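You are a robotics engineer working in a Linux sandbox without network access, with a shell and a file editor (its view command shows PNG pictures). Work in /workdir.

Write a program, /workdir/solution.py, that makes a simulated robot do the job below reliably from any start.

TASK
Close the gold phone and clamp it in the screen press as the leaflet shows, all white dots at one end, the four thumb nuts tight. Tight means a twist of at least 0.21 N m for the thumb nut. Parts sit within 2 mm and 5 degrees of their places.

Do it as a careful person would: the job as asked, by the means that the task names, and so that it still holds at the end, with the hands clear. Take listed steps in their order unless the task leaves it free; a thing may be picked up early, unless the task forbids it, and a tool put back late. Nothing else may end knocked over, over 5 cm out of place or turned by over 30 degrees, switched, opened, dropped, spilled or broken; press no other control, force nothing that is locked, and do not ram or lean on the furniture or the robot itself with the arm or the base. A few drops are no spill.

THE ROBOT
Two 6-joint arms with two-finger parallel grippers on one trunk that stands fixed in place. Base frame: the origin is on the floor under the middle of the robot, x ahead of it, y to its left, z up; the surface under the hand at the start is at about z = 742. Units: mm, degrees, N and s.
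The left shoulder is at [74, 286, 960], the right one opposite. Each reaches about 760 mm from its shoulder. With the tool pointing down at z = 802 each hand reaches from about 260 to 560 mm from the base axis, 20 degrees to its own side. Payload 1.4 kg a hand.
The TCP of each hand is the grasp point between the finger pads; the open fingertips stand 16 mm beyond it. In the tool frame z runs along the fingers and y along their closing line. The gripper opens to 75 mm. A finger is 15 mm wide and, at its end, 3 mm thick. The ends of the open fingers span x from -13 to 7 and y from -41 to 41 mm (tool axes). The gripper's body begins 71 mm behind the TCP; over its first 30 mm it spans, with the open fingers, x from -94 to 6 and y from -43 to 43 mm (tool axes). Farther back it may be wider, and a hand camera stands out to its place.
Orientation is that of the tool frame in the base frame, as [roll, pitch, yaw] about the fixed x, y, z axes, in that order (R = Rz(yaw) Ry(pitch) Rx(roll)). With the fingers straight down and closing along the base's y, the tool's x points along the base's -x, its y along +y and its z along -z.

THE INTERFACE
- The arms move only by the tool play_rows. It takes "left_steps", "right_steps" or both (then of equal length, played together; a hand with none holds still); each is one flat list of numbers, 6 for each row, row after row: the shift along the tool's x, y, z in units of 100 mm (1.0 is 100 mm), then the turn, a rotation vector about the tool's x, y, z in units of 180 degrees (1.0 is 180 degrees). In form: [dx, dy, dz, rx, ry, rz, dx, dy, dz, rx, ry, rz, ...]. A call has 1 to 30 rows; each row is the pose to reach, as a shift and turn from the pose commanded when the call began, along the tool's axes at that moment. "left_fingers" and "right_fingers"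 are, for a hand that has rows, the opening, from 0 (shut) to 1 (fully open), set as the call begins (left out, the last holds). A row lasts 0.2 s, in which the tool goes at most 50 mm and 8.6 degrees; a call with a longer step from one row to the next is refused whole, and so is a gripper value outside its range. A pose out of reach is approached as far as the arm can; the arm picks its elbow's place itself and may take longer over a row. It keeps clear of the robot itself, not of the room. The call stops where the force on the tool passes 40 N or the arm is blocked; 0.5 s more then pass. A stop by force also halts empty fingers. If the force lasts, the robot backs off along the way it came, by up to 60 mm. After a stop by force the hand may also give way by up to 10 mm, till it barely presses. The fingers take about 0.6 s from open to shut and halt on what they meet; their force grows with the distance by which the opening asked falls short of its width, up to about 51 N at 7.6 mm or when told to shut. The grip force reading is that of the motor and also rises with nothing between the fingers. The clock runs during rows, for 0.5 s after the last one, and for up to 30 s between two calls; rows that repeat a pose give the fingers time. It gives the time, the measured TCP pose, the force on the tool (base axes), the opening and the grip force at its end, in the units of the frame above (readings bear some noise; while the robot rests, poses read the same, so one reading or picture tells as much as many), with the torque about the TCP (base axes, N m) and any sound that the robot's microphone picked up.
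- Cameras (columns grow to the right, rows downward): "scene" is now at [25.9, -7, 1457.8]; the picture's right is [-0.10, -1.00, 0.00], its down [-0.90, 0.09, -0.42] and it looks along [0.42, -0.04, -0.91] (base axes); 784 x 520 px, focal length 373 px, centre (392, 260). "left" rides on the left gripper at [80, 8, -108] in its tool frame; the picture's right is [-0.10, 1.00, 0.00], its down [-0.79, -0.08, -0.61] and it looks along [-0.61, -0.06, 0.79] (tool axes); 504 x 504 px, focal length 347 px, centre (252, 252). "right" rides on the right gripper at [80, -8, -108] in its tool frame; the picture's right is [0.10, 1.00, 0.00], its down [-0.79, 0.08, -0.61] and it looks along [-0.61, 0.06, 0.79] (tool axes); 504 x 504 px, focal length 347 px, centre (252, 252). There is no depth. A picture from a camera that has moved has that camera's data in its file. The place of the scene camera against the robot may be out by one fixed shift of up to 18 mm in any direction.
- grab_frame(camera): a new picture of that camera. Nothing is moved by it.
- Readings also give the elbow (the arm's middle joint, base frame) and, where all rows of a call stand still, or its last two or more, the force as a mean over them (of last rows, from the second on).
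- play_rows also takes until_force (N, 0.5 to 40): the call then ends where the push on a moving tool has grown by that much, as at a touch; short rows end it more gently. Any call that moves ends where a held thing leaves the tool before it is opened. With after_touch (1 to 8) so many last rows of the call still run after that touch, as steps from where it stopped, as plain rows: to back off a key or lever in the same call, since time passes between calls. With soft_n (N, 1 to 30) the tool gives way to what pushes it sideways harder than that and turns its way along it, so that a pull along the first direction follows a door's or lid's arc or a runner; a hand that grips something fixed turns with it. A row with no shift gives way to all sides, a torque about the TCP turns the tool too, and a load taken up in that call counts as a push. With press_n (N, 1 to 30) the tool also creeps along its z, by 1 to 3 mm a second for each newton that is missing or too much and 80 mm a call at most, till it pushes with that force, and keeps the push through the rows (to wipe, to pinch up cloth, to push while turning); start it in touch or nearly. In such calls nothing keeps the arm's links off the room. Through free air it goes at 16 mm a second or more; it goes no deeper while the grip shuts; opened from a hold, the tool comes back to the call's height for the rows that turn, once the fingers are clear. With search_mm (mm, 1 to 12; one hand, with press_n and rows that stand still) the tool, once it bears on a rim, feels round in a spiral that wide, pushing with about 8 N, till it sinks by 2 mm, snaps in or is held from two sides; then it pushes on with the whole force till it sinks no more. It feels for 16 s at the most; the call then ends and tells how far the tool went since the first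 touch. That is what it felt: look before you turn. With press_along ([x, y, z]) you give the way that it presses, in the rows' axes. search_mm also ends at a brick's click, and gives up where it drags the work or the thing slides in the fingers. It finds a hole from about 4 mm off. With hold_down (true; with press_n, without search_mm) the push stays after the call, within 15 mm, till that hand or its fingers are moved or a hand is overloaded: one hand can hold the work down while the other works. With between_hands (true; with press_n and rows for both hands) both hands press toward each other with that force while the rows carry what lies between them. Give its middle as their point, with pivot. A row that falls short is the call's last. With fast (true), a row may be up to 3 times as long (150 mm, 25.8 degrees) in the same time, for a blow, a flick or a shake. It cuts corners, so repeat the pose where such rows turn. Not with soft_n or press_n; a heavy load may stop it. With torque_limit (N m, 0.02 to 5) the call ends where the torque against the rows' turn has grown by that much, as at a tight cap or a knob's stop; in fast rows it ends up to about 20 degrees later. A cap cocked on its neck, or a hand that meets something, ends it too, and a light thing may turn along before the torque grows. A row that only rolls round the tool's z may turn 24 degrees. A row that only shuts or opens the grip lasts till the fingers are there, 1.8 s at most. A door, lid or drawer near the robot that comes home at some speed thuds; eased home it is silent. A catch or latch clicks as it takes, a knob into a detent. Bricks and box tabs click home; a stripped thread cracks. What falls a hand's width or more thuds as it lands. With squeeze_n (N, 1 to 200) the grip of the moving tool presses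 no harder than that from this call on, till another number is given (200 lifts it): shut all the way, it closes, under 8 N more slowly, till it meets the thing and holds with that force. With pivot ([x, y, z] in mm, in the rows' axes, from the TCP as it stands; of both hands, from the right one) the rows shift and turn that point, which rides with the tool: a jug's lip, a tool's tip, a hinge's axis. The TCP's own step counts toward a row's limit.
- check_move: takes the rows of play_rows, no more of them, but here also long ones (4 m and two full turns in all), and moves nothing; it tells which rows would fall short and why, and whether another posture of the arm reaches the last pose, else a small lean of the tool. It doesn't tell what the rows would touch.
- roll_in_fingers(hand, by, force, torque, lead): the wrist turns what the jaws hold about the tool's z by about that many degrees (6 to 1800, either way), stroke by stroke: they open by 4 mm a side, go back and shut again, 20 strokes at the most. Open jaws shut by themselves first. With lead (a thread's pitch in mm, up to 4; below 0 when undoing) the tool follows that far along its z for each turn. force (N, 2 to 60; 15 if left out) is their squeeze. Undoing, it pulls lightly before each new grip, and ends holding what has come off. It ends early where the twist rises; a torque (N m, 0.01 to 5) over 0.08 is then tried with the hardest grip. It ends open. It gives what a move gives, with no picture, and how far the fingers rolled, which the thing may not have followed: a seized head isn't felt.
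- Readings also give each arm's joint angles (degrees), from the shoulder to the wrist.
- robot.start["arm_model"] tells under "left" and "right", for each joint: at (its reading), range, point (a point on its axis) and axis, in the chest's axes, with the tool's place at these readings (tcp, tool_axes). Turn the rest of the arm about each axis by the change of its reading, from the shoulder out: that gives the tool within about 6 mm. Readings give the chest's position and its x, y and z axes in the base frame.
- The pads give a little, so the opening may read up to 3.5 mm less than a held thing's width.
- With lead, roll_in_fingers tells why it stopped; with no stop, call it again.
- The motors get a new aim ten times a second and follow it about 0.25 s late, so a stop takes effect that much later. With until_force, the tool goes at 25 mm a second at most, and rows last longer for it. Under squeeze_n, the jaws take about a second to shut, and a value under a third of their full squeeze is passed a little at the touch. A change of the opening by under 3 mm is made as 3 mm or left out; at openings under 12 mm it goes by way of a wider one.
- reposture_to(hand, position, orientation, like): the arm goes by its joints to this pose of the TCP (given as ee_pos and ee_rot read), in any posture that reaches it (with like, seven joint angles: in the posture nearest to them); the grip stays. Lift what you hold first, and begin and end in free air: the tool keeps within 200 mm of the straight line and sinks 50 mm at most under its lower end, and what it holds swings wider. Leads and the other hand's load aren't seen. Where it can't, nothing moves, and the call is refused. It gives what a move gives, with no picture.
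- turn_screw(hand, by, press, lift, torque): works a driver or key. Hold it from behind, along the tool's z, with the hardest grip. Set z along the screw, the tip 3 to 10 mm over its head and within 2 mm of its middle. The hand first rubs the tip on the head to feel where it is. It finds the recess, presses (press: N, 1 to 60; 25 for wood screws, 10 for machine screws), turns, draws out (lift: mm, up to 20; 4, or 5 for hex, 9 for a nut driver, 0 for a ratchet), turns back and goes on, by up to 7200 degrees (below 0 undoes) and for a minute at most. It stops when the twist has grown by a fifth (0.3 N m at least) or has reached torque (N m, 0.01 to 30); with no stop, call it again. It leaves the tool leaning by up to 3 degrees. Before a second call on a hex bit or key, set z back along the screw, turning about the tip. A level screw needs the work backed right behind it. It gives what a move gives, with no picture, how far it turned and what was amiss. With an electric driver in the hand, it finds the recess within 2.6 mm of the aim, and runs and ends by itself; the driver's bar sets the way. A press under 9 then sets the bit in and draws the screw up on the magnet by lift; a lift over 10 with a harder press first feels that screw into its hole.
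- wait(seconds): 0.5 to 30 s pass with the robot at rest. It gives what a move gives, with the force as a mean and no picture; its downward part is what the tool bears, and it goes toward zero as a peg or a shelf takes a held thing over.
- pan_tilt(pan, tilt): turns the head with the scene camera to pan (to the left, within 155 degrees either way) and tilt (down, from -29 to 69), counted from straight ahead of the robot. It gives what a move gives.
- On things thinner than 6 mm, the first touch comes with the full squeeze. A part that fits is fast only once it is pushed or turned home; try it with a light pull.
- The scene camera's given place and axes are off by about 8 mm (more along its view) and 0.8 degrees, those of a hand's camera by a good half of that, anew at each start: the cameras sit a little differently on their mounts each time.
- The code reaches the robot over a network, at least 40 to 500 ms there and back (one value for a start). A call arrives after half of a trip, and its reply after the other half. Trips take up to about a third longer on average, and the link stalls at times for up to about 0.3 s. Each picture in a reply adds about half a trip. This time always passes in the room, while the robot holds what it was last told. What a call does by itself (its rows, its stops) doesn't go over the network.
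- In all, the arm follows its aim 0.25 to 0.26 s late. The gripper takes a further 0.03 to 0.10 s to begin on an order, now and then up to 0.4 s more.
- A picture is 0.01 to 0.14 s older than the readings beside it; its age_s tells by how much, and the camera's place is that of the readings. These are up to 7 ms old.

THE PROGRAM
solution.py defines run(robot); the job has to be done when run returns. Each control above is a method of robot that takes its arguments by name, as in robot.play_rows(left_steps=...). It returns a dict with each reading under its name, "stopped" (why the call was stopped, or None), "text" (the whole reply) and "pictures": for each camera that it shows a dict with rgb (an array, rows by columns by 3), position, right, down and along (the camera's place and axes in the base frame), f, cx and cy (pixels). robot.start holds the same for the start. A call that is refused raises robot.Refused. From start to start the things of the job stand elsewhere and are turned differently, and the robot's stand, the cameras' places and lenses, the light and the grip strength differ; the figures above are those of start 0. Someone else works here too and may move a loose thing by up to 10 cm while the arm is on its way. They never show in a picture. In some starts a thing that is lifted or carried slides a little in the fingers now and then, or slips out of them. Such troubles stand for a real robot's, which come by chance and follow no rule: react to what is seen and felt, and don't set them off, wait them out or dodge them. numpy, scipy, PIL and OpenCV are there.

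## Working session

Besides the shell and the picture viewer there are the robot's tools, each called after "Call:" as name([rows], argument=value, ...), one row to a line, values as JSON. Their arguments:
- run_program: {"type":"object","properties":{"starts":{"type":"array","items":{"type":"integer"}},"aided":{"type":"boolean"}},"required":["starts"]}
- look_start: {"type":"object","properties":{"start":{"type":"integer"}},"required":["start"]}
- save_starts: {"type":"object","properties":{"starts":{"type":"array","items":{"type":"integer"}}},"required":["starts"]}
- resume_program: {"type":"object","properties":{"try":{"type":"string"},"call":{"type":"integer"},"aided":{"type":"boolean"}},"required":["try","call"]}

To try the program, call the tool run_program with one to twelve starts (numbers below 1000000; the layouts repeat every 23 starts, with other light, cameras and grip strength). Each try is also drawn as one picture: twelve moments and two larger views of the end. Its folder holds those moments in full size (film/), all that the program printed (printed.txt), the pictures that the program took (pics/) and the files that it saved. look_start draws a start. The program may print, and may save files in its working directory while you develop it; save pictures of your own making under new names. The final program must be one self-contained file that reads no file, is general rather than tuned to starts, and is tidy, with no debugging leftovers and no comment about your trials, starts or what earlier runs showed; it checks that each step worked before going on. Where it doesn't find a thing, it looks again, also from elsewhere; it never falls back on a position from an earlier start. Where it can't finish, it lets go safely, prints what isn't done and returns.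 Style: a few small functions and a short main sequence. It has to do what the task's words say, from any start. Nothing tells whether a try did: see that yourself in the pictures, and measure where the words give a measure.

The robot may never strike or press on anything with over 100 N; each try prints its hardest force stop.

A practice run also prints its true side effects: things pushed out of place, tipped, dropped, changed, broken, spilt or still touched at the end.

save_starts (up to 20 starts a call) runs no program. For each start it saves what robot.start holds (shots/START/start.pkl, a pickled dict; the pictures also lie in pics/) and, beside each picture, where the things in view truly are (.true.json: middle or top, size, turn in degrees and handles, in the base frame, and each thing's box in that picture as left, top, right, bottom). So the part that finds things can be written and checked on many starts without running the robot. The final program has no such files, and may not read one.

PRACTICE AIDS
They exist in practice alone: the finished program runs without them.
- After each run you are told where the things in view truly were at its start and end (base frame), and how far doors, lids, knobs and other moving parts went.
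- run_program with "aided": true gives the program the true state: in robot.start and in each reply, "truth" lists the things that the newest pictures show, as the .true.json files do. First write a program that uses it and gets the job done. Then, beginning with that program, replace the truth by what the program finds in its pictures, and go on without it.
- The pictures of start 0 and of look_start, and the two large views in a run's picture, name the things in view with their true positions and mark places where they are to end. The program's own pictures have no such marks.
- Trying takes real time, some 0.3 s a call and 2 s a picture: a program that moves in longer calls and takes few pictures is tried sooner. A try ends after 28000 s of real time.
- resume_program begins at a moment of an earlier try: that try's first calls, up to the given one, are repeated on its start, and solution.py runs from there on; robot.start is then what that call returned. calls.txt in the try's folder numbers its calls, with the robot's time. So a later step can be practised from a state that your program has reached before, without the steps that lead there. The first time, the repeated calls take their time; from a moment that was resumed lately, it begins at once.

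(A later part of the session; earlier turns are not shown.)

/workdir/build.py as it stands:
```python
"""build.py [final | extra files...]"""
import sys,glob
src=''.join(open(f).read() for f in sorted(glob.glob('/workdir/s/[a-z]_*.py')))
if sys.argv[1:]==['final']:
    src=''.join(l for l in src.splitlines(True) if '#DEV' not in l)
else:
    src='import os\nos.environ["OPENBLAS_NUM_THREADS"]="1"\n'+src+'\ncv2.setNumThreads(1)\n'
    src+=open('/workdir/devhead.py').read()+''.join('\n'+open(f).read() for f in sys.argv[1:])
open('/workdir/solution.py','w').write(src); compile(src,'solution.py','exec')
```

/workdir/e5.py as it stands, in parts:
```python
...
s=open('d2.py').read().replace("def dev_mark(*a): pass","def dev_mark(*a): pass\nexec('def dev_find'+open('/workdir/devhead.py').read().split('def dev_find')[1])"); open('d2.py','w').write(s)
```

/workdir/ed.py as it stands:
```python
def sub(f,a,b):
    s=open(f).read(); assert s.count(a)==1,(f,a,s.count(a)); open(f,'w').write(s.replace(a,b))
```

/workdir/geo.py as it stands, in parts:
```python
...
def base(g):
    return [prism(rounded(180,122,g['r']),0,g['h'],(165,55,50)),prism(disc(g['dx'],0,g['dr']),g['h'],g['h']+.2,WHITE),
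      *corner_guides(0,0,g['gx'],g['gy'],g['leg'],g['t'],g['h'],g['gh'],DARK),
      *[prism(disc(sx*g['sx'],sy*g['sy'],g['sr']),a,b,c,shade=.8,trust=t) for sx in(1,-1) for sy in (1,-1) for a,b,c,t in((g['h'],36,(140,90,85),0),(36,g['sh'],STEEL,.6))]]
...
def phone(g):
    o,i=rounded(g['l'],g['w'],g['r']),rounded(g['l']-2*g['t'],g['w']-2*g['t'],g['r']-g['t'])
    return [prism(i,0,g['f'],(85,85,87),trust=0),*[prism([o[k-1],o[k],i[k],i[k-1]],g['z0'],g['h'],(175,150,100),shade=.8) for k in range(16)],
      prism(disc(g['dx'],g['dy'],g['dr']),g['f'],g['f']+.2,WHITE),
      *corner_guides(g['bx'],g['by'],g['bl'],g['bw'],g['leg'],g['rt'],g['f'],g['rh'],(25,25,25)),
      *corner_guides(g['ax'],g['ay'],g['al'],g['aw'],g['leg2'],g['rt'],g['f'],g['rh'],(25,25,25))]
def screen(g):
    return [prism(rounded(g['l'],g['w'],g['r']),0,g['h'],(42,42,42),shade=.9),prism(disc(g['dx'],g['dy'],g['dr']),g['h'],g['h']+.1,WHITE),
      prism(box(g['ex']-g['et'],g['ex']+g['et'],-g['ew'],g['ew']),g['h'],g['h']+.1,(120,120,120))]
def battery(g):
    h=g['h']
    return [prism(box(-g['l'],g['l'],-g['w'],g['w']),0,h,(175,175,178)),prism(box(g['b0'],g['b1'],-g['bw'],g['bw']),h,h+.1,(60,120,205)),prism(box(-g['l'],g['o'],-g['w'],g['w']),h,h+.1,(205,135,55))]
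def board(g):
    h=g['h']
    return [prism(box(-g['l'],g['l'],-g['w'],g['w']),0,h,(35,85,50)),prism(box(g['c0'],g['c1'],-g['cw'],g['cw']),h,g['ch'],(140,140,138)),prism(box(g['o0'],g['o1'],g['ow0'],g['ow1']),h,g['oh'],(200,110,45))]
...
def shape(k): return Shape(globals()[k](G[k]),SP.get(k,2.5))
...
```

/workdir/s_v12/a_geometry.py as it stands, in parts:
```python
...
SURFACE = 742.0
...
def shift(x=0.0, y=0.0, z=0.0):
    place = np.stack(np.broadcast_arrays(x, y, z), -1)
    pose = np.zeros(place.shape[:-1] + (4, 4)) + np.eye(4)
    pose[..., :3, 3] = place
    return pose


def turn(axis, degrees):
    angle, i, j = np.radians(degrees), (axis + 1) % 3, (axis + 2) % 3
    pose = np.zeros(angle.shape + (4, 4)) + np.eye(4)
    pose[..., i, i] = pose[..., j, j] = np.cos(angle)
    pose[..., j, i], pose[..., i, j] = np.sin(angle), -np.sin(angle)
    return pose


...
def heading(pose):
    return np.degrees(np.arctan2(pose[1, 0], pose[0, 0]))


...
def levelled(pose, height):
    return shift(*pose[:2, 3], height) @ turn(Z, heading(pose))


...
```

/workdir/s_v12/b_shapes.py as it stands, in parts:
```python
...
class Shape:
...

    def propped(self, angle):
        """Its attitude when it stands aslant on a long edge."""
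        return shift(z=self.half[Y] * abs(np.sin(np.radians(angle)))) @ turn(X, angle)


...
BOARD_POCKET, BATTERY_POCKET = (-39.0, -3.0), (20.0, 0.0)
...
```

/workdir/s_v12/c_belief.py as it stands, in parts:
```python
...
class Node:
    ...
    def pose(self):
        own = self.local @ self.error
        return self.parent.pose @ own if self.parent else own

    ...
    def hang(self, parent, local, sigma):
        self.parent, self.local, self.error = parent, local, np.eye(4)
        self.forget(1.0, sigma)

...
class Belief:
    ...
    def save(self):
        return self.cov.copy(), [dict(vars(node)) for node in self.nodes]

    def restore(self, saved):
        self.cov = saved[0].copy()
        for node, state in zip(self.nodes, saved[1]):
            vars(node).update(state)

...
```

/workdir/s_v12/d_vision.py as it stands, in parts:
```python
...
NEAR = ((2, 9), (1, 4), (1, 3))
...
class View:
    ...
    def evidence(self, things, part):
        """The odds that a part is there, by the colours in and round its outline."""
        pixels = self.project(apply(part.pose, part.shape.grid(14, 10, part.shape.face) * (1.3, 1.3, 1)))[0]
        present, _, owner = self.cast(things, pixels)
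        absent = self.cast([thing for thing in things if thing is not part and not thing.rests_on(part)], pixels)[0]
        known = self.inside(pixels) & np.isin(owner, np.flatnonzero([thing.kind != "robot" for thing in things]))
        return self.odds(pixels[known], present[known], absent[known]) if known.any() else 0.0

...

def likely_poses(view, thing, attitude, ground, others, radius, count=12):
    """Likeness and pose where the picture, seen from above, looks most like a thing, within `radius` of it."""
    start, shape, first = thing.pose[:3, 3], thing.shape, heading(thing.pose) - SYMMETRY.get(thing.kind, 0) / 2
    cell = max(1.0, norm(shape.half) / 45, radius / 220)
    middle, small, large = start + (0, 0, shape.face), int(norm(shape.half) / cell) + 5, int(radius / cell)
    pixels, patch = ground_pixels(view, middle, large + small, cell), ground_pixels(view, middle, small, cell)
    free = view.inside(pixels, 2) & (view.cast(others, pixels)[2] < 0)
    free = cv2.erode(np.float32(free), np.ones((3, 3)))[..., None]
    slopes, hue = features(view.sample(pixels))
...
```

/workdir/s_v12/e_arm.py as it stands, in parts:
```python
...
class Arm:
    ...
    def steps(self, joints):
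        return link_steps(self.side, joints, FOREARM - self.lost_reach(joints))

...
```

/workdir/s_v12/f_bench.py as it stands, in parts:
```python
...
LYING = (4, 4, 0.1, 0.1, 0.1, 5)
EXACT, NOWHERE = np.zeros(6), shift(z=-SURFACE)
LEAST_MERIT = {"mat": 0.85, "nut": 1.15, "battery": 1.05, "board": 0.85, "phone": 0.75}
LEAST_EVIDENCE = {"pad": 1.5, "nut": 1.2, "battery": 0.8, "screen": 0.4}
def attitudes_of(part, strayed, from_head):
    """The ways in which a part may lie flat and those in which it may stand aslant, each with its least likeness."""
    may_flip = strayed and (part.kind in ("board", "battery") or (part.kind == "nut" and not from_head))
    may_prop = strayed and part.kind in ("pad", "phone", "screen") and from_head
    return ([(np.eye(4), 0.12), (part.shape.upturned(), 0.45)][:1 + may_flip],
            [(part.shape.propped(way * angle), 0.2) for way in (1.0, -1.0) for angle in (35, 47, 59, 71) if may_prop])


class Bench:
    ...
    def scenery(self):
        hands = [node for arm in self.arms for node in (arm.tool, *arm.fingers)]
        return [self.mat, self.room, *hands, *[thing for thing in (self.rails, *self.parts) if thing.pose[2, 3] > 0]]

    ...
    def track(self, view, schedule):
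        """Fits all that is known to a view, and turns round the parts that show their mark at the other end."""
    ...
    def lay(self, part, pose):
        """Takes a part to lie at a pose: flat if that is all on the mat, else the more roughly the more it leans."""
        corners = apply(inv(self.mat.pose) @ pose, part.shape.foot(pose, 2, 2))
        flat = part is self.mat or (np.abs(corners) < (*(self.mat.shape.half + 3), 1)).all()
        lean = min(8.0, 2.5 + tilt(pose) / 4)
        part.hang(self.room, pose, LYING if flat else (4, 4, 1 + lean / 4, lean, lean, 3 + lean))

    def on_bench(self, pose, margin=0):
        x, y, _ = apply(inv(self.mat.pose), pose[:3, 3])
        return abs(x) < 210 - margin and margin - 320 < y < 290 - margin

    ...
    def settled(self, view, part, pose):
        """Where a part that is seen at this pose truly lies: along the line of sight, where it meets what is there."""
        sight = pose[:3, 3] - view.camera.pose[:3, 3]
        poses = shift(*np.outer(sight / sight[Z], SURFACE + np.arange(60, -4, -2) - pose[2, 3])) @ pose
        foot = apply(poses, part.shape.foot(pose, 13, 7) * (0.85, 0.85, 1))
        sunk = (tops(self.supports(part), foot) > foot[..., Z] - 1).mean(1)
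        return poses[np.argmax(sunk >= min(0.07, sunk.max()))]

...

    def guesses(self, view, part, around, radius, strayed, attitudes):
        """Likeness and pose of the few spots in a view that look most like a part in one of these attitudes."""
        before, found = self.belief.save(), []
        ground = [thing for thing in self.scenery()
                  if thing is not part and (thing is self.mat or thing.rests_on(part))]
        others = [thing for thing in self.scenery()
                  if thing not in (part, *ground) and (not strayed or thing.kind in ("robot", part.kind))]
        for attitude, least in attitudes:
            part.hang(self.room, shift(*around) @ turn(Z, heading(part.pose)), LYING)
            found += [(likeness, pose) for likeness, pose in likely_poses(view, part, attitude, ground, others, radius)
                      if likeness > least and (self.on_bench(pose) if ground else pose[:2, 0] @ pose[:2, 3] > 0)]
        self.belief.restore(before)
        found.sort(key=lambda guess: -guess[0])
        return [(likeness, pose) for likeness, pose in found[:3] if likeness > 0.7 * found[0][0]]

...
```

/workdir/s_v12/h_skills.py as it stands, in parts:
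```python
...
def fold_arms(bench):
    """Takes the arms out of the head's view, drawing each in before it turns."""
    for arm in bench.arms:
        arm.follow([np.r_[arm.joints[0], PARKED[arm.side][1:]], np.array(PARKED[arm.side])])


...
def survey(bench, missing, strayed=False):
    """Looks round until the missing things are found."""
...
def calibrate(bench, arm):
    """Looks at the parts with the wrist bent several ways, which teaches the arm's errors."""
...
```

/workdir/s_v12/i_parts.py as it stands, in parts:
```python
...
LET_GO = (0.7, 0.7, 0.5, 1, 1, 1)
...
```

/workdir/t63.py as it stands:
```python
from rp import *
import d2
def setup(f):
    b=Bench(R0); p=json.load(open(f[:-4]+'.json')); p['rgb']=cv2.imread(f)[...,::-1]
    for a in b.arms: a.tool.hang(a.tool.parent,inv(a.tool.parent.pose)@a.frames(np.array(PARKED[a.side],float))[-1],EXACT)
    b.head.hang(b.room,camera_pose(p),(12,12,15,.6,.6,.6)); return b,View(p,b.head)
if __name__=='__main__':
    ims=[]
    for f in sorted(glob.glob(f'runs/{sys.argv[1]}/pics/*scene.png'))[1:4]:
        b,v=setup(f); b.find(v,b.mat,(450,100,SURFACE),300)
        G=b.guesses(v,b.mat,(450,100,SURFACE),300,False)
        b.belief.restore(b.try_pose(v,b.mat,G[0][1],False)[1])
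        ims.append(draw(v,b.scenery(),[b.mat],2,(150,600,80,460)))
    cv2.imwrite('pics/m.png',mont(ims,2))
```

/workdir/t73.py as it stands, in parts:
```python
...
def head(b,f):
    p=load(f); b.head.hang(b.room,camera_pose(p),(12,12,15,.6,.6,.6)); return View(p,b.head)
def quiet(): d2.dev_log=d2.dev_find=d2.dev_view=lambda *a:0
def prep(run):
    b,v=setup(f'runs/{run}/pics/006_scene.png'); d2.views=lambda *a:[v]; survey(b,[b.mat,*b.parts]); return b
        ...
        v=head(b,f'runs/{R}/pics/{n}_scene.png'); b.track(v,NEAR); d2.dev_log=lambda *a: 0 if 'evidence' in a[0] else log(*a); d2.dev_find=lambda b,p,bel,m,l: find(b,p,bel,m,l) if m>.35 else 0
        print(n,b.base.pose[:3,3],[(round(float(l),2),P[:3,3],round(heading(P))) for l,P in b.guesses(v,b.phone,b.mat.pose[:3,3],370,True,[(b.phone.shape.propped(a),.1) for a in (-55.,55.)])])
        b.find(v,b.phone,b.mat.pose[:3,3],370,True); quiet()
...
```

View /workdir/pics/m.png

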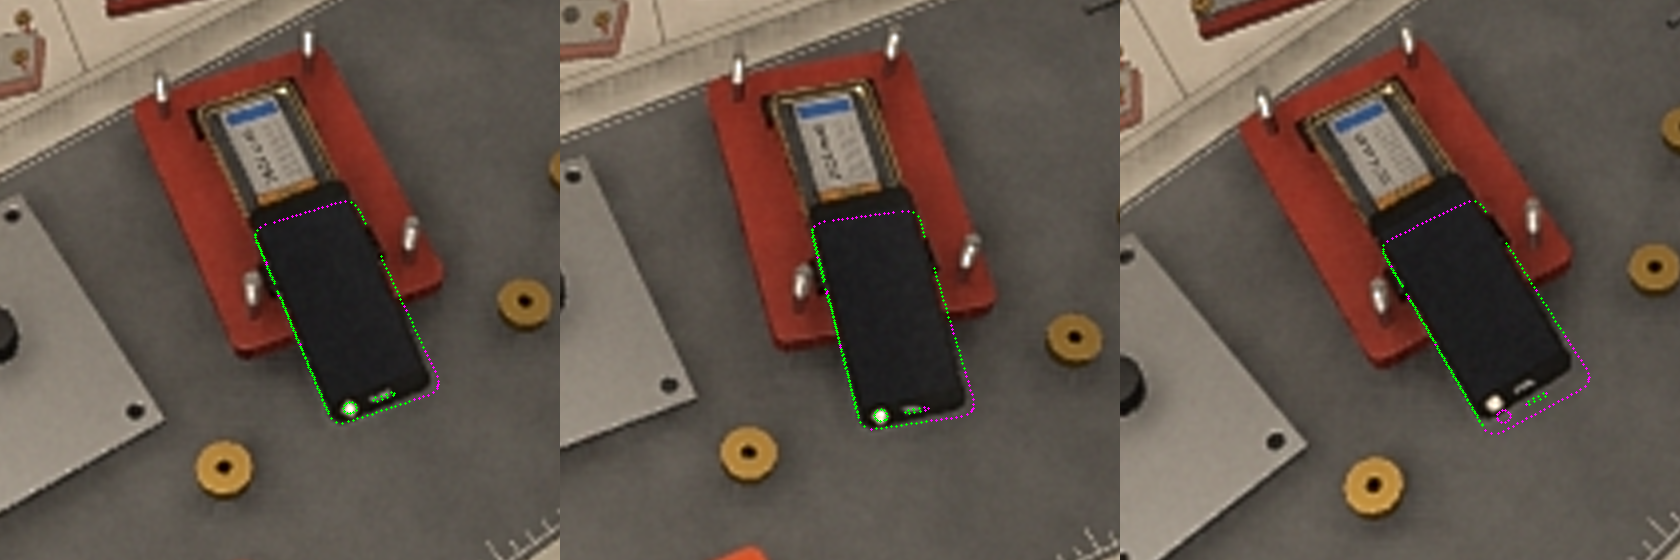

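```bash
cd /workdir && cat > t77.py <<'EOF'
from t73 import *
log,find=d2.dev_log,d2.dev_find; quiet()
R='062_start170'; b=prep(R); base, plate, pad, second_pad, screen, phone, battery, *nuts, board = b.parts
P=min((pad,second_pad),key=lambda p:norm(p.pose[:2,3]-(375,14)))
P.hang(base,shift(z=16.5),EXACT); phone.hang(base,shift(z=21.7),EXACT); board.hang(phone,shift(*BOARD_POCKET,1.3),EXACT); battery.hang(phone,shift(*BATTERY_POCKET,1.3),EXACT)
b.rails.hang(b.room,levelled(screen.pose,SURFACE),EXACT)
b.lay(screen,base.pose@shift(0,0,140)); ims=[]
s0=b.belief.save()
for n in (290,296):
    b.belief.restore(s0)
    v=head(b,f'runs/{R}/pics/{n}_scene.png'); b.track(v,NEAR)
    for att in (np.eye(4),shift(z=19)@turn(Y,-17.)):
        screen.hang(b.room,shift(*b.mat.pose[:3,3]),LYING)
        t=time.time(); L=likely_poses(v,screen,att,[b.mat],[t for t in b.scenery() if t.kind=='robot'],370); print(n,time.time()-t)
        for l,P in L:
            b.lay(screen,P); e=v.evidence(b.scenery(),screen); Q=b.settled(v,screen,P); b.lay(screen,Q)
            print('  ',round(float(l),2),P[:3,3],round(heading(P)),b.on_bench(P),round(e,2),Q[2,3].round(),round(v.evidence(b.scenery(),screen),2))
EOF
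python3 t77.py 2>&1 | cut -c1-200; ls t5*.py t6*.py t7*.py | tr '\n' ' '; cat t57.py | head -30
```

```text
290 1.6367309093475342
   0.51 [716.26  22.63 742.01] -44 True 0.23 742.0 0.23
   0.5 [717.94  22.63 742.01] 136 True 0.18 742.0 0.18
   0.48 [712.9  -27.82 742.01] 44 True 0.31 748.0 0.32
   0.46 [416.9  327.04 742.01] 136 True 0.2 746.0 0.07
   0.45 [416.9  327.04 742.01] -44 True 0.22 746.0 0.07
   0.45 [711.22 -29.51 742.01] -136 True 0.32 748.0 0.32
   0.45 [ 511.08 -185.91  742.01] -44 True 0.12 742.0 0.12
   0.44 [ 556.49 -184.23  742.01] 44 True 0.12 742.0 0.12
   0.43 [ 556.49 -184.23  742.01] -136 True 0.12 742.0 0.12
   0.42 [285.72 -79.96 742.01] -44 False 1.4 740.0 1.38
   0.42 [284.03 -78.28 742.01] 136 False 1.39 740.0 1.37
   0.42 [ 511.08 -185.91  742.01] 136 True 0.12 742.0 0.12
290 1.641779899597168
   0.56 [447.17  69.72 761.01] 32 True 3.47 758.0 3.02
   0.5 [697.76 -32.87 761.01] 52 True 0.19 758.0 0.19
   0.49 [711.22  14.22 761.01] 144 True 0.22 758.0 0.21
   0.47 [711.22 -17.73 761.01] -140 True 0.2 758.0 0.2
   0.46 [699.44  25.99 761.01] -56 True 0.16 758.0 0.15
   0.45 [400.08 328.72 761.01] 144 True 0.08 760.0 0.08
   0.43 [833.99   2.45 761.01] -168 False 0.14 756.0 0.14
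   0.43 [ 537.99 -190.96  761.01] -140 True 0.13 758.0 0.13
   0.42 [833.99   2.45 761.01] 16 False 0.11 756.0 0.11
   0.42 [406.81 320.31 761.01] -52 True 0.1 758.0 0.1
   0.42 [ 549.76 -180.87  761.01] 52 True 0.09 758.0 0.09
   0.42 [ 506.03 -192.64  761.01] 144 True 0.14 758.0 0.14
296 1.6476283073425293
   0.49 [716.35  22.68 742.01] -44 True 0.24 742.0 0.24
   0.49 [712.99 -27.77 742.01] 48 True 0.28 748.0 0.28
   0.48 [716.35  22.68 742.01] 136 True 0.24 742.0 0.24
   0.46 [416.99 327.09 742.01] 136 True 0.19 746.0 0.07
   0.45 [711.3  -29.45 742.01] -136 True 0.34 748.0 0.33
   0.45 [416.99 327.09 742.01] -44 True 0.22 746.0 0.07
   0.45 [ 556.58 -184.18  742.01] 44 True 0.13 742.0 0.13
   0.44 [ 509.49 -184.18  742.01] -44 True 0.13 742.0 0.13
   0.43 [ 556.58 -184.18  742.01] -136 True 0.12 742.0 0.12
   0.43 [450.62  69.77 742.01] 32 True 1.1 770.0 3.57
   0.42 [684.39 -56.36 742.01] 44 True 0.23 742.0 0.23
   0.42 [290.85 -86.64 742.01] -44 False 1.17 740.0 1.16
296 1.6309893131256104
   0.57 [447.26  69.77 761.01] 32 True 2.84 758.0 2.95
   0.5 [697.85 -32.82 761.01] 52 True 0.2 758.0 0.2
   0.47 [711.3  -16.   761.01] -140 True 0.22 758.0 0.23
   0.47 [711.3   14.27 761.01] 144 True 0.23 758.0 0.23
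   0.45 [699.53  26.05 761.01] -56 True 0.17 758.0 0.18
   0.43 [ 538.08 -192.59  761.01] -140 True 0.14 758.0 0.14
   0.43 [400.17 328.77 761.01] 140 True 0.08 760.0 0.1
   0.42 [ 549.85 -180.82  761.01] 52 True 0.1 758.0 0.1
   0.42 [406.89 320.36 761.01] -52 True 0.12 758.0 0.11
   0.41 [834.08   2.5  761.01] -164 False 0.15 756.0 0.15
   0.41 [ 496.03 -182.5   761.01] -52 True 0.08 758.0 0.09
   0.41 [366.53 332.14 761.01] -140 True 0.15 758.0 0.13
t5.py t50.py t51.py t52.py t53.py t54.py t55.py t56.py t57.py t58.py t59.py t6.py t60.py t61.py t62.py t63.py t64.py t65.py t66.py t67.py t68.py t69.py t7.py t70.py t71.py t72.py t73.py t74.py t75.py t76.py t77.py """first survey on saved first pictures, against the truth"""
from t28 import *
def firsts():
    for d in sorted(glob.glob('runs/0[2345]*_start*'),reverse=True):
        if not os.path.exists(d+'/calls.pkl'): continue
        with open(d+'/calls.pkl','rb') as h:
            try: C=[pickle.load(h) for _ in range(7)]
            except Exception: continue
        if C[0][2].get('time_s'): continue
        k=[i for i,c in enumerate(C) if c[0]=='grab_frame']
        if k and C[k[0]][2].get('truth'): yield d[5:],C[0][2],C[k[0]-1][2],C[k[0]][2]['pictures']['scene'],C[k[0]][2]['truth']
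seen=set();n=0
for run,st,r,p,tr in firsts():
    s=run.split('start')[1]
    if s in seen: continue
    seen.add(s)
    if len(seen)%2!=int(sys.argv[1]): continue
    b,v=setup(st,r,p); d2.views=lambda *a:[v]; msg=''
    try: survey(b,[b.mat,*b.parts])
    except Trouble as e: msg=str(e)
    T=truth_of(tr); off=b.base.pose[:2,3]-[P for k,P in T if k=='base'][0][:2,3]
    bad=[(k,P[:2,3].round()) for k,P in T if k in KINDS and min(norm(q.pose[:2,3]-off-P[:2,3]) for q in b.parts if q.kind==k)>12]
    n+=1
    if msg or bad: print(run,msg,bad,flush=True)
print(n,'done')
```

```bash
cd /workdir && cat > e62.py <<'EOF'
from ed import sub
sub('s/b_shapes.py', '''    def propped(self, angle):
        """Its attitude when it stands aslant on a long edge."""
        return shift(z=self.half[Y] * abs(np.sin(np.radians(angle)))) @ turn(X, angle)''',
'''    def propped(self, axis, angle):
        """Its attitude when it stands aslant on an edge along this axis."""
        return shift(z=self.half[1 - axis] * abs(np.sin(np.radians(angle)))) @ turn(axis, angle)''')
sub('s/f_bench.py', '''            [(part.shape.propped(way * angle), 0.2) for way in (1.0, -1.0) for angle in (35, 47, 59, 71) if may_prop])''',
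'''            [(part.shape.propped(axis, way * angle), 0.2) for way in (1, -1) for axis, angle in SLANTS if may_prop])''')
sub('s/f_bench.py', '''EXACT, NOWHERE =''', '''SLANTS = ((Y, 16.0), (X, 35.0), (X, 47.0), (X, 59.0), (X, 71.0))
EXACT, NOWHERE =''')
sub('s/f_bench.py', '''                      if likeness > least and (self.on_bench(pose) if ground else pose[:2, 0] @ pose[:2, 3] > 0)]
        self.belief.restore(before)
''', '''                      if likeness > least and (self.on_bench(pose) if ground else pose[:2, 0] @ pose[:2, 3] > 0)
                      and not (strayed and self.is_absent(view, part, pose))]
        self.belief.restore(before)
''')
sub('s/f_bench.py', '''    def guesses(self''', '''    def is_absent(self, view, part, pose):
        """Whether the colours in a view rule out that a part lies at about this pose."""
        part.hang(self.room, pose, LYING)
        return view.evidence(self.scenery(), part) < min(0.4, LEAST_EVIDENCE.get(part.kind, 0.2))

    def guesses(self''')
sub('s/d_vision.py', 'radius, count=12)', 'radius, count=24)')
EOF
python3 e62.py && sed -i 's/b.phone.shape.propped(a)/b.phone.shape.propped(X,a)/' t73.py && python3 t76.py 2>&1 | cut -c1-200 | grep -v evidence; python3 t73.py 2>&1 | cut -c1-200 | grep "found"; grep -n "def dev_resume" -A32 devhead.py; grep -n "def dev_fault" -A22 devhead.py;  grep -n "def dev_flip" -A22 devhead.py
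```

```text
290 [516.01 113.3  742.  ] 0.9394369297132059 [(0.42, array([449.98,  67.36, 742.01]), 30)]
  find screen [436.71  66.37 770.12] 30.07 0.13 0.88 57.29 0.41587248
found screen [436.71  66.37 770.12] 30.07 0.13 0.88 1.30 3
t 2.331261396408081
293 [516.05 113.31 742.  ] 0.9505172280412776 [(0.41, array([450.01,  67.35, 742.01]), 29)]
  find screen [436.18  66.46 770.14] 29.66 0.17 0.83 57.38 0.40518457
  find screen [436.19  67.   770.48] 29.78 5.92 0.83 49.82 0.30518457
  find screen [435.41  67.42 773.02] 30.20 8.43 0.85 49.88 0.30518457
  find screen [431.53  65.33 773.95] 28.84 6.69 0.80 50.34 0.30518457
  find screen [426.72  64.36 779.95] 28.01 11.63 0.71 47.79 0.30518457
  find screen [430.64  64.42 773.8 ] 28.55 7.75 0.85 53.72 0.30518457
  find screen [421.62  62.23 785.49] 27.47 13.13 0.74 53.14 0.30518457
  find screen [431.99  64.25 774.  ] 28.36 10.49 0.79 55.64 0.30518457
  find screen [425.56  62.25 781.93] 26.89 18.07 0.71 47.87 0.30518457
  find screen [436.21  65.64 770.3 ] 29.39 10.25 0.80 56.59 0.30518457
  find screen [436.36  66.43 772.64] 29.30 27.90 0.91 55.20 0.30518457
  find screen [441.5   67.58 764.88] 30.90 8.19 0.89 54.34 0.30518457
  find screen [444.49  69.41 764.12] 33.38 22.46 0.94 63.15 0.30518457
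  find screen [443.32  68.64 763.34] 31.61 9.54 0.93 62.47 0.30518457
  find screen [443.45  69.68 766.62] 33.55 18.04 0.94 68.28 0.30518457
  find screen [442.39  68.43 763.09] 31.04 7.82 0.91 58.88 0.30518457
  find screen [443.98  69.56 764.55] 32.69 16.04 0.94 54.27 0.30518457
found screen [443.98  69.56 764.55] 32.69 16.04 0.94 1.25 19
t 3.2511069774627686
296 [516.46 113.58 742.  ] 0.9397475638952103 [(0.43, array([450.49,  69.38, 742.01]), 30)]
  find screen [437.39  66.76 770.05] 30.50 0.15 0.89 59.64 0.4265964
found screen [437.39  66.76 770.05] 30.50 0.15 0.89 1.31 3
t 2.368589162826538
48:def dev_resume(bench, steps):
49-    if not bench.robot.start.get('time_s'): return False
50-    path, skip, count = eval(open('/workdir/resume.txt').read())[int(__import__('re').search(r'start(\d+)', _os.getcwd()).group(1))]; path = '/workdir/runs/%s/mark_%s.pkl' % tuple(path.split(':'))
51-    dev_load(bench, _pk.load(open(path, 'rb')))
52-    del steps[:len(steps) - _DEV['left'] + int(skip)]
53-    for arm in bench.arms: arm.adrift = arm.side in (bench.robot._r.start.get('stopped') or '')
54-    _DEV['cut'] = max(0, len(steps) - count); del steps[count:]
55-    for part in bench.parts:
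56-        if any(part.parent is arm.tool for arm in bench.arms): recover(bench, part)
57-    return True
58-
59-def dev_truth(robot, nut):
60-    A = robot.last.get('truth') or []
61-    T = [t for t in A if t['name'] == 'thumb nut']
62-    if not T: return ''
63-    t = min(T, key=lambda t: norm(nut.pose[:2, 3] - t['centre'][:2]))
64-    return 'true yaw %d z %d %s' % (t['yaw'], t['centre'][2], t['foot_top_z']) + ''.join(' plate %s %d %s' % (p['centre'][:2], p['yaw'], p['foot_top_z']) for p in A if p['name'] == 'press plate')
65-
66-
67-def dev_fault(bench, arm, part):
68-    start = int(_os.getcwd().split('start')[-1]); key = 'fault%d' % bench.parts.index(part)
69-    plan = eval(open('/workdir/faults.txt').read()).get(start, '')
70-    if part.kind not in plan or _DEV.get(key): return
71-    _DEV[key] = 1; rng = np.random.default_rng([start, bench.parts.index(part)])
72-    off = rng.uniform(-35, 35, 2) + (bench.base.pose[:2, 3] - part.pose[:2, 3]) * 0.3
73-    arm.follow([arm.solve(shift(z=15) @ arm.tool.pose), arm.solve(shift(*off, 20) @ arm.tool.pose @ turn(Z, rng.uniform(-20, 20)))])
74-    arm.grip(75); arm.rest(); dev_log('FAULT', part.kind, off)
75-
76-
77-def dev_find(bench, part, belief, match, likeness):
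78-    s = belief[1][bench.belief.nodes.index(part)]; p = s['local'] @ s['error']
79-    if match > 0.5: dev_log('  find', part.kind, p[:3, 3], heading(p), tilt(p), match, s['seen'], likeness)
80-
67:def dev_fault(bench, arm, part):
68-    start = int(_os.getcwd().split('start')[-1]); key = 'fault%d' % bench.parts.index(part)
69-    plan = eval(open('/workdir/faults.txt').read()).get(start, '')
70-    if part.kind not in plan or _DEV.get(key): return
71-    _DEV[key] = 1; rng = np.random.default_rng([start, bench.parts.index(part)])
72-    off = rng.uniform(-35, 35, 2) + (bench.base.pose[:2, 3] - part.pose[:2, 3]) * 0.3
73-    arm.follow([arm.solve(shift(z=15) @ arm.tool.pose), arm.solve(shift(*off, 20) @ arm.tool.pose @ turn(Z, rng.uniform(-20, 20)))])
74-    arm.grip(75); arm.rest(); dev_log('FAULT', part.kind, off)
75-
76-
77-def dev_find(bench, part, belief, match, likeness):
78-    s = belief[1][bench.belief.nodes.index(part)]; p = s['local'] @ s['error']
79-    if match > 0.5: dev_log('  find', part.kind, p[:3, 3], heading(p), tilt(p), match, s['seen'], likeness)
80-
81-
82-def dev_flip(bench, part):
83-    global turns_of
84-    start = int(_os.getcwd().split('start')[-1]); key = 'flip%d' % bench.parts.index(part)
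85-    if part.kind.upper() not in eval(open('/workdir/faults.txt').read()).get(start, '') or _DEV.get(key): return
86-    _DEV[key] = 1; real = turns_of
87-    def fake(p, pose):
88-        h, e, poor = real(p, pose); return h, e, poor + 60 * e[:, 2, 2]
89-    turns_of = fake
82:def dev_flip(bench, part):
83-    global turns_of
84-    start = int(_os.getcwd().split('start')[-1]); key = 'flip%d' % bench.parts.index(part)
85-    if part.kind.upper() not in eval(open('/workdir/faults.txt').read()).get(start, '') or _DEV.get(key): return
86-    _DEV[key] = 1; real = turns_of
87-    def fake(p, pose):
88-        h, e, poor = real(p, pose); return h, e, poor + 60 * e[:, 2, 2]
89-    turns_of = fake
90-    try: turn_up(bench, part)
91-    except Trouble as e: dev_log('flip trouble', e)
92-    turns_of = real; dev_log('FAULT flipped', part.kind); dev_mark(bench, 'flipped')
```

```bash
cd /workdir && python3 t73.py 2>&1 | tail -3 | cut -c1-200; python3 - <<'EOF'
from ed import sub
sub('devhead.py', """; path = '/workdir/runs/%s/mark_%s.pkl' % tuple(path.split(':'))
""", """
    if path == 'cold':
        base, plate, pad, second_pad, screen, phone, battery, *nuts, board = bench.parts
        fold_arms(bench); lost = [pad, phone, board, battery, screen][skip]
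        loose = [phone, board, battery, screen][skip:]
        survey(bench, [bench.mat, base, plate, second_pad, *nuts, *loose])
        for p, parent, off in [(pad, base, (0, 0, 16.5)), (phone, base, (0, 0, 21.7)), (board, phone, (*BOARD_POCKET, 1.3)), (battery, phone, (*BATTERY_POCKET, 1.3))][:skip]:
            p.hang(parent, shift(*off), LET_GO)
        survey(bench, [lost], strayed=True)
        for arm in bench.arms[::-1]: calibrate(bench, arm)
        survey(bench, [lost], strayed=True)
        del steps[:skip + 1]; del steps[count:]
        return True
    path = '/workdir/runs/%s/mark_%s.pkl' % tuple(path.split(':'))
""")
EOF
cat faults.txt; echo "{170:('cold',4,2)}" > resume.txt; python3 build.py; sed -n 249,253p runs/062_start170/calls.txt
```

```text
    b=Bench(R0); p=json.load(open(f[:-4]+'.json')); p['rgb']=cv2.imread(f)[...,::-1]
                             ~~~~^^^^^^^^^^^^^^^^
FileNotFoundError: [Errno 2] No such file or directory: 'runs/058_start148/pics/006_scene.json'
{}
249 383.0 s reposture_to
250 387.4 s play_rows
251 388.4 s pan_tilt
252 389.5 s wait
253 389.6 s grab_frame
```

Call:
resume_program(try="062_start170", call=251, aided=true)

```text
start 170: the program crashed; ended at 390 s after 1 calls; force stops 0; side effects: none; picture: runs/063_start170/film.png
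truly, at the start (base frame, mm): screen press base middle [542.0, 121.0, 770.0], turned 32.0 degrees; pressing pad middle [265.0, 124.0, 744.0], turned -45.0 degrees; open gold phone middle [654.0, 39.0, 745.0], turned 45.0 degrees; small logic board middle [455.0, 26.0, 744.0], turned 175.0 degrees; narrow silver battery middle [464.0, -58.0, 744.0], turned -23.0 degrees; small phone screen middle [718.0, -25.0, 751.0], turned 45.0 degrees; pressing pad middle [375.0, 14.0, 744.0], turned -45.0 degrees; press plate middle [420.0, 253.0, 756.0], turned 42.0 degrees; thumb nut middle [492.0, -20.0, 749.0], turned -69.0 degrees; thumb nut middle [528.0, -108.0, 749.0], turned -5.0 degrees; thumb nut middle [583.0, -40.0, 749.0], turned -135.0 degrees; thumb nut middle [370.0, 119.0, 749.0], turned -55.0 degrees; shield can middle [194.0, 251.0, 744.0], turned -45.0 degrees; tablet main board middle [223.0, 329.0, 751.0], turned -45.0 degrees; tablet battery middle [325.0, 375.0, 745.0], turned -45.0 degrees; tablet battery middle [269.0, 431.0, 745.0], turned -45.0 degrees
truly, at the end (base frame, mm): screen press base middle [542.0, 121.0, 770.0], turned 32.0 degrees; pressing pad middle [265.0, 124.0, 744.0], turned -45.0 degrees; open gold phone middle [543.0, 121.0, 766.0], turned 32.0 degrees; small logic board middle [511.0, 99.0, 766.0], turned 32.0 degrees; narrow silver battery middle [560.0, 132.0, 766.0], turned 32.0 degrees; small phone screen middle [472.0, 78.0, 764.0], turned 34.0 degrees; pressing pad middle [543.0, 121.0, 760.0], turned 32.0 degrees; press plate middle [420.0, 253.0, 756.0], turned 42.0 degrees; thumb nut middle [492.0, -20.0, 749.0], turned -69.0 degrees; thumb nut middle [528.0, -108.0, 749.0], turned -5.0 degrees; thumb nut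 middle [583.0, -40.0, 749.0], turned -135.0 degrees; thumb nut middle [370.0, 119.0, 749.0], turned -55.0 degrees; open tablet middle [127.0, 537.0, 755.0], turned -45.0 degrees; tablet main board middle [223.0, 329.0, 751.0], turned -45.0 degrees; tablet battery middle [269.0, 431.0, 745.0], turned -45.0 degrees; shield can middle [194.0, 251.0, 744.0], turned -45.0 degrees
Traceback (most recent call last):
  File "solution.py", line 1911, in run
    dev_resume(bench, steps)  #DEV
    ~~~~~~~~~~^^^^^^^^^^^^^^
  File "solution.py", line 1977, in dev_resume
    fold_arms(bench); lost = [pad, phone, board, battery, screen][skip]
    ~~~~~~~~~^^^^^^^
  File "solution.py", line 1364, in fold_arms
    arm.follow([np.r_[arm.joints[0], PARKED[arm.side][1:]], np.array(PARKED[arm.side])])
    ~~~~~~~~~~^^^^^^^^^^^^^^^^^^^^^^^^^^^^^^^^^^^^^^^^^^^^^^^^^^^^^^^^^^^^^^^^^^^^^^^^^^
  File "solution.py", line 765, in follow
    self.play([self.aim, *rows] if options else rows, fast=fast, **options)
    ~~~~~~~~~^^^^^^^^^^^^^^^^^^^^^^^^^^^^^^^^^^^^^^^^^^^^^^^^^^^^^^^^^^^^^^
  File "solution.py", line 745, in play
    self.arrive(self.robot.play_rows(**{self.side + "_steps": rows.ravel().tolist()}, **options), part[-1])
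    ~~~~~~~~~~~^^^^^^^^^^^^^^^^^^^^^^^^^^^^^^^^^^^^^^^^^^^^^^^^^^^^^^^^^^^^^^^^^^^^^^^^^^^^^^^^^^^^^^^^^^^^
  File "solution.py", line 727, in arrive
    raise (Bump if "force" in why or "blocked" in why else Trouble)(f"the {self.side} arm: {why}")
<run_path>.Trouble: the left arm: out of reach
```

```bash
cd /workdir && cp final_v5.py solution.py; grep -v "evidence\|route\|  find \|steer\|pic \|swinging" runs/063_start170/log.txt | cut -c1-200 | tail -n +10 | head -70
```

```text
(no output)
```

```bash
cd /workdir && sed -i "s/        fold_arms(bench); lost = /        [arm.renew_aim() for arm in bench.arms]; lost = /" devhead.py && python3 build.py && sed -n 1,177p s/e_arm.py | grep -n "def renew_aim" -A16
```

```text
91:    def renew_aim(self):
92-        """Sends the arm to where it is, which makes its aim known again."""
93-        reply = self.robot.wait(seconds=1)
94-        self.read(reply)
95-        self.command, self.adrift = self.measured, False
96-        position, orientation, like = (reply[f"{self.side}_{name}"] for name in ("ee_pos", "ee_rot", "joint angles"))
97-        with contextlib.suppress(self.robot.Refused):
98-            reply = self.robot.reposture_to(hand=self.side, position=position, orientation=orientation, like=like)
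99-            self.arrive(reply, self.command)
100-
101-    def play(self, path, **options):
102-        """Plays joint angles as rows."""
103-        poses = tool_pose(self.side, np.clip(path, JOINT_LOW - 3, JOINT_HIGH + 2))
104-        for first in range(0, len(poses), 30):
105-            part = poses[first:first + 30]
106-            rows = np.array([to_twist(step) for step in inv(self.command) @ part]) / np.repeat((100, 180), 3)
107-            self.arrive(self.robot.play_rows(**{self.side + "_steps": rows.ravel().tolist()}, **options), part[-1])
```

Call:
resume_program(try="062_start170", call=251, aided=true)

```text
start 170: the program ran to its end; ended at 1392 s after 692 calls; force stops 0; side effects: none; picture: runs/064_start170/film.png
truly, at the start (base frame, mm): screen press base middle [542.0, 121.0, 770.0], turned 32.0 degrees; pressing pad middle [265.0, 124.0, 744.0], turned -45.0 degrees; open gold phone middle [654.0, 39.0, 745.0], turned 45.0 degrees; small logic board middle [455.0, 26.0, 744.0], turned 175.0 degrees; narrow silver battery middle [464.0, -58.0, 744.0], turned -23.0 degrees; small phone screen middle [718.0, -25.0, 751.0], turned 45.0 degrees; pressing pad middle [375.0, 14.0, 744.0], turned -45.0 degrees; press plate middle [420.0, 253.0, 756.0], turned 42.0 degrees; thumb nut middle [492.0, -20.0, 749.0], turned -69.0 degrees; thumb nut middle [528.0, -108.0, 749.0], turned -5.0 degrees; thumb nut middle [583.0, -40.0, 749.0], turned -135.0 degrees; thumb nut middle [370.0, 119.0, 749.0], turned -55.0 degrees; shield can middle [194.0, 251.0, 744.0], turned -45.0 degrees; tablet main board middle [223.0, 329.0, 751.0], turned -45.0 degrees; tablet battery middle [325.0, 375.0, 745.0], turned -45.0 degrees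; tablet battery middle [269.0, 431.0, 745.0], turned -45.0 degrees
truly, at the end (base frame, mm): screen press base middle [543.0, 121.0, 770.0], turned 32.0 degrees; pressing pad middle [265.0, 124.0, 744.0], turned -45.0 degrees; open gold phone middle [428.0, -39.0, 745.0], turned -44.0 degrees; narrow silver battery middle [442.0, -53.0, 745.0], turned -44.0 degrees; small phone screen middle [402.0, -13.0, 750.0], turned -44.0 degrees; pressing pad middle [543.0, 120.0, 760.0], turned 32.0 degrees; press plate middle [420.0, 253.0, 756.0], turned 42.0 degrees; thumb nut middle [492.0, -20.0, 749.0], turned -69.0 degrees; thumb nut middle [528.0, -108.0, 749.0], turned -5.0 degrees; thumb nut middle [583.0, -40.0, 749.0], turned -135.0 degrees; thumb nut middle [370.0, 119.0, 749.0], turned -55.0 degrees; tablet main board middle [223.0, 329.0, 751.0], turned -45.0 degrees; tablet battery middle [269.0, 431.0, 745.0], turned -45.0 degrees; shield can middle [194.0, 251.0, 744.0], turned -45.0 degrees; tablet battery middle [325.0, 375.0, 745.0], turned -45.0 degrees; open tablet middle [127.0, 537.0, 755.0], turned -45.0 degrees
Stopped: the screen does not go down. Not done: screen, second pad
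```

```bash
cd /workdir && cp final_v5.py solution.py; grep -v "evidence\|route\|  find \|steer\|pic \|swinging" runs/064_start170/log.txt | cut -c1-200 | tail -n +8 | head -70
```

```text
[7 395s] found nut [ 502.61 -113.59  742.  ] -4.05 0.00 1.00 1.88 2
[10 403s] found screen [437.36  68.51 770.09] 30.40 0.08 0.89 1.32 3
[39 453s] plan screen left direct off -4 az 180 lean 16 0.06 0.57 0.68 [-31.  48.  66.  58. -14. -56.] [-21.  61.  42.  67. -12. -49.]
[40 455s] vantage 0.21 40.00 0.00 100.00 0.00
[42 459s]   second look [np.float64(0.11763915065279956), np.float64(0.9351846111698613)] [np.float64(0.8420939079694609), np.float64(0.9434810859111761)]
[44 462s]   second look [np.float64(0.3112068450981696), np.float64(0.9459399069993296)] [np.float64(0.4366753325937392), np.float64(0.9320702195256713)]
[47 467s]   pick miss [-0.24 -0.07  0.17  0.11 -0.15 -0.04]
[48 472s]   grip screen 57.70 0.00
[48 472s] TROUBLE the screen was not gripped
[48 472s] MARK trouble
[55 483s] found screen [439.54  68.2  768.02] 30.16 0.47 0.89 1.30 3
[55 483s] plan screen left direct off -4 az 180 lean 16 0.24 0.59 0.91 [-31.  49.  65.  58. -14. -56.] [-21.  61.  42.  67. -12. -49.]
[56 487s] vantage 0.24 40.00 0.00 100.00 0.00
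[58 491s]   second look [np.float64(0.11305705330189818), np.float64(0.9613776392924852)] [np.float64(0.8397395962742974), np.float64(0.9612388575989333)]
[60 494s]   second look [np.float64(0.30064144008917193), np.float64(0.9202552053388805)] [np.float64(0.7436220031198271), np.float64(0.9100291504253624)]
[62 498s]   pick miss [-0.68 -0.2   0.74  0.11  0.04 -0.19]
[63 503s]   grip screen 57.70 0.80
[63 503s] TROUBLE the screen was not gripped
[63 503s] MARK trouble
[66 507s] plan screen left direct off -4 az 180 lean 16 0.08 0.59 1.27 [-36.  46.  74.  48. -30. -64.] [-21.  61.  42.  67. -12. -49.]
[67 508s] vantage 0.20 40.00 0.00 100.00 0.00
[75 520s]   pick miss [-0.65 -0.49  1.03  0.29 -0.36 -0.15]
[76 526s]   grip screen 57.70 0.50
[76 526s] TROUBLE the screen was not gripped
[76 526s] MARK trouble
[79 530s] push screen right -1.63 2.13 1.31 [ 47.14 -47.38 -17.99] [-51.21  36.69  -0.  ] 52.70 47.00 [ 33.  54.  70.   5. -12.  31.]
[81 543s] vantage 1.01 40.00 24.00 100.00 0.00
[91 558s]   pick miss [-0.06  0.38  0.43  0.2  -0.06 -0.13]
[97 570s] found screen [435.77  72.33 768.03] 31.11 0.28 0.88 1.38 7
[97 570s] MARK pushed
[97 570s] plan screen left direct off -4 az 180 lean 16 0.26 0.59 1.32 [-30.  48.  66.  58. -14. -57.] [-21.  61.  42.  68. -12. -49.]
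[98 574s] vantage 0.18 40.00 0.00 100.00 0.00
[102 581s]   second look [np.float64(0.4403871101577516), np.float64(0.9115327060490562)] [np.float64(0.446246685297218), np.float64(0.900898770402106)]
[105 586s]   pick miss [-0.18 -0.53  0.11  0.04 -0.42 -0.31]
[106 591s]   grip screen 57.70 0.00
[106 591s] TROUBLE the screen was not gripped
[106 591s] MARK trouble
[113 602s] found screen [435.35  71.94 768.04] 30.98 0.32 0.88 1.36 7
[113 602s] push screen right -1.84 1.95 0.29 [ -4.11 -40.12  -2.16] [-10.48  53.99  -0.  ] 41.30 61.00 [ 36.  44. 108. -37.  -3.  42.]
[114 612s] vantage 0.81 20.00 24.00 100.00 0.00
[116 616s]   second look [np.float64(0.3720362814853823), np.float64(0.9327117055191819)] [np.float64(0.6746179648615027), np.float64(0.9344122384152241)]
[119 620s]   second look [np.float64(0.02947993305730748), np.float64(0.6610177149177542)] [np.float64(0.023778583714293547), np.float64(0.6583186275765865)]
[119 620s] TROUBLE the screen is not where it was
[119 620s] MARK trouble
[126 631s] plan screen left direct off -20 az 180 lean 16 0.16 0.59 1.61 [-34.  47.  71.  55. -21. -62.] [-23.  58.  47.  65. -13. -50.]
[127 633s] vantage 0.11 40.00 0.00 100.00 0.00
[131 640s]   second look [np.float64(0.5575552786555102), np.float64(0.9152249161140901)] [np.float64(0.7517379227036177), np.float64(0.8790415581066997)]
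[133 644s]   pick miss [-0.85  0.07  0.35  0.09  0.04 -0.15]
[134 649s]   grip screen 57.70 0.50
[134 649s] TROUBLE the screen was not gripped
[134 649s] MARK trouble
[137 653s] push screen left -1.46 1.50 0.00 [ 70.65 -20.   -21.96] [-44.79 -31.91  -0.  ] 26.60 15.00 [-16.  53.  63.  49.   2. -79.]
[138 662s] vantage 0.61 100.00 -12.00 100.00 0.00
[140 666s]   second look [np.float64(0.35783553719411126), np.float64(0.8922055043015658)] [np.float64(0.3516263874329817), np.float64(0.8926672494446556)]
[140 666s] not found screen [439.44  79.29 762.49] 33.86 14.48 0.36 1.00 37
[143 674s]   second look [np.float64(0.6312559491682269), np.float64(0.8695959248041838)] [np.float64(0.7896955443955297), np.float64(0.8696059172442051)]
[152 686s]   pick miss [-1.34  0.21 -4.73  0.66  0.38 -0.16]
[158 698s] found screen [429.11  69.82 742.05] 28.50 0.00 0.98 1.50 7
[158 698s] MARK pushed
[158 698s] plan screen left direct off -20 az 180 lean 16 0.20 0.59 1.76 [-33.  49.  72.  51. -14. -57.] [-23.  59.  47.  65. -13. -50.]
[159 702s] vantage 0.10 40.00 0.00 100.00 0.00
[161 706s]   second look [np.float64(0.8065632008822499), np.float64(0.5774574290826545)] [np.float64(0.8757821841349586), np.float64(0.6089071249209017)]
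[163 710s]   second look [np.float64(0.8451016976825981), np.float64(0.45895364532914484)] [np.float64(0.8404788370523165), np.float64(0.45623310854812366)]
[169 718s]   pick miss [ 0.12  0.46 -0.73  0.23 -0.27 -0.15]
[170 720s]   grip screen 57.70 57.80
[171 720s]   second look [np.float64(0.8160540303080762), np.float64(0.03324915970242482)] [np.float64(0.837332063986773), np.float64(0.06199471338464024)]
[171 720s]   held [-0.98 -0.53  0.03  0.26  0.44 -0.61] 0.82
[174 725s]   second look [np.float64(0.5994386472466127), np.float64(0.8152338646067137)] [np.float64(0.6445124760437267), np.float64(0.830369424710583)]
[176 728s]   second look [np.float64(0.561610333254486), np.float64(0.8289433547783087)] [np.float64(0.5816785350194932), np.float64(0.836135466310573)]
[190 744s]   second look [np.float64(0.5522886120473846), np.float64(0.8197435346305001)] [np.float64(0.5966250128372192), np.float64(0.8119333013205629)]
```

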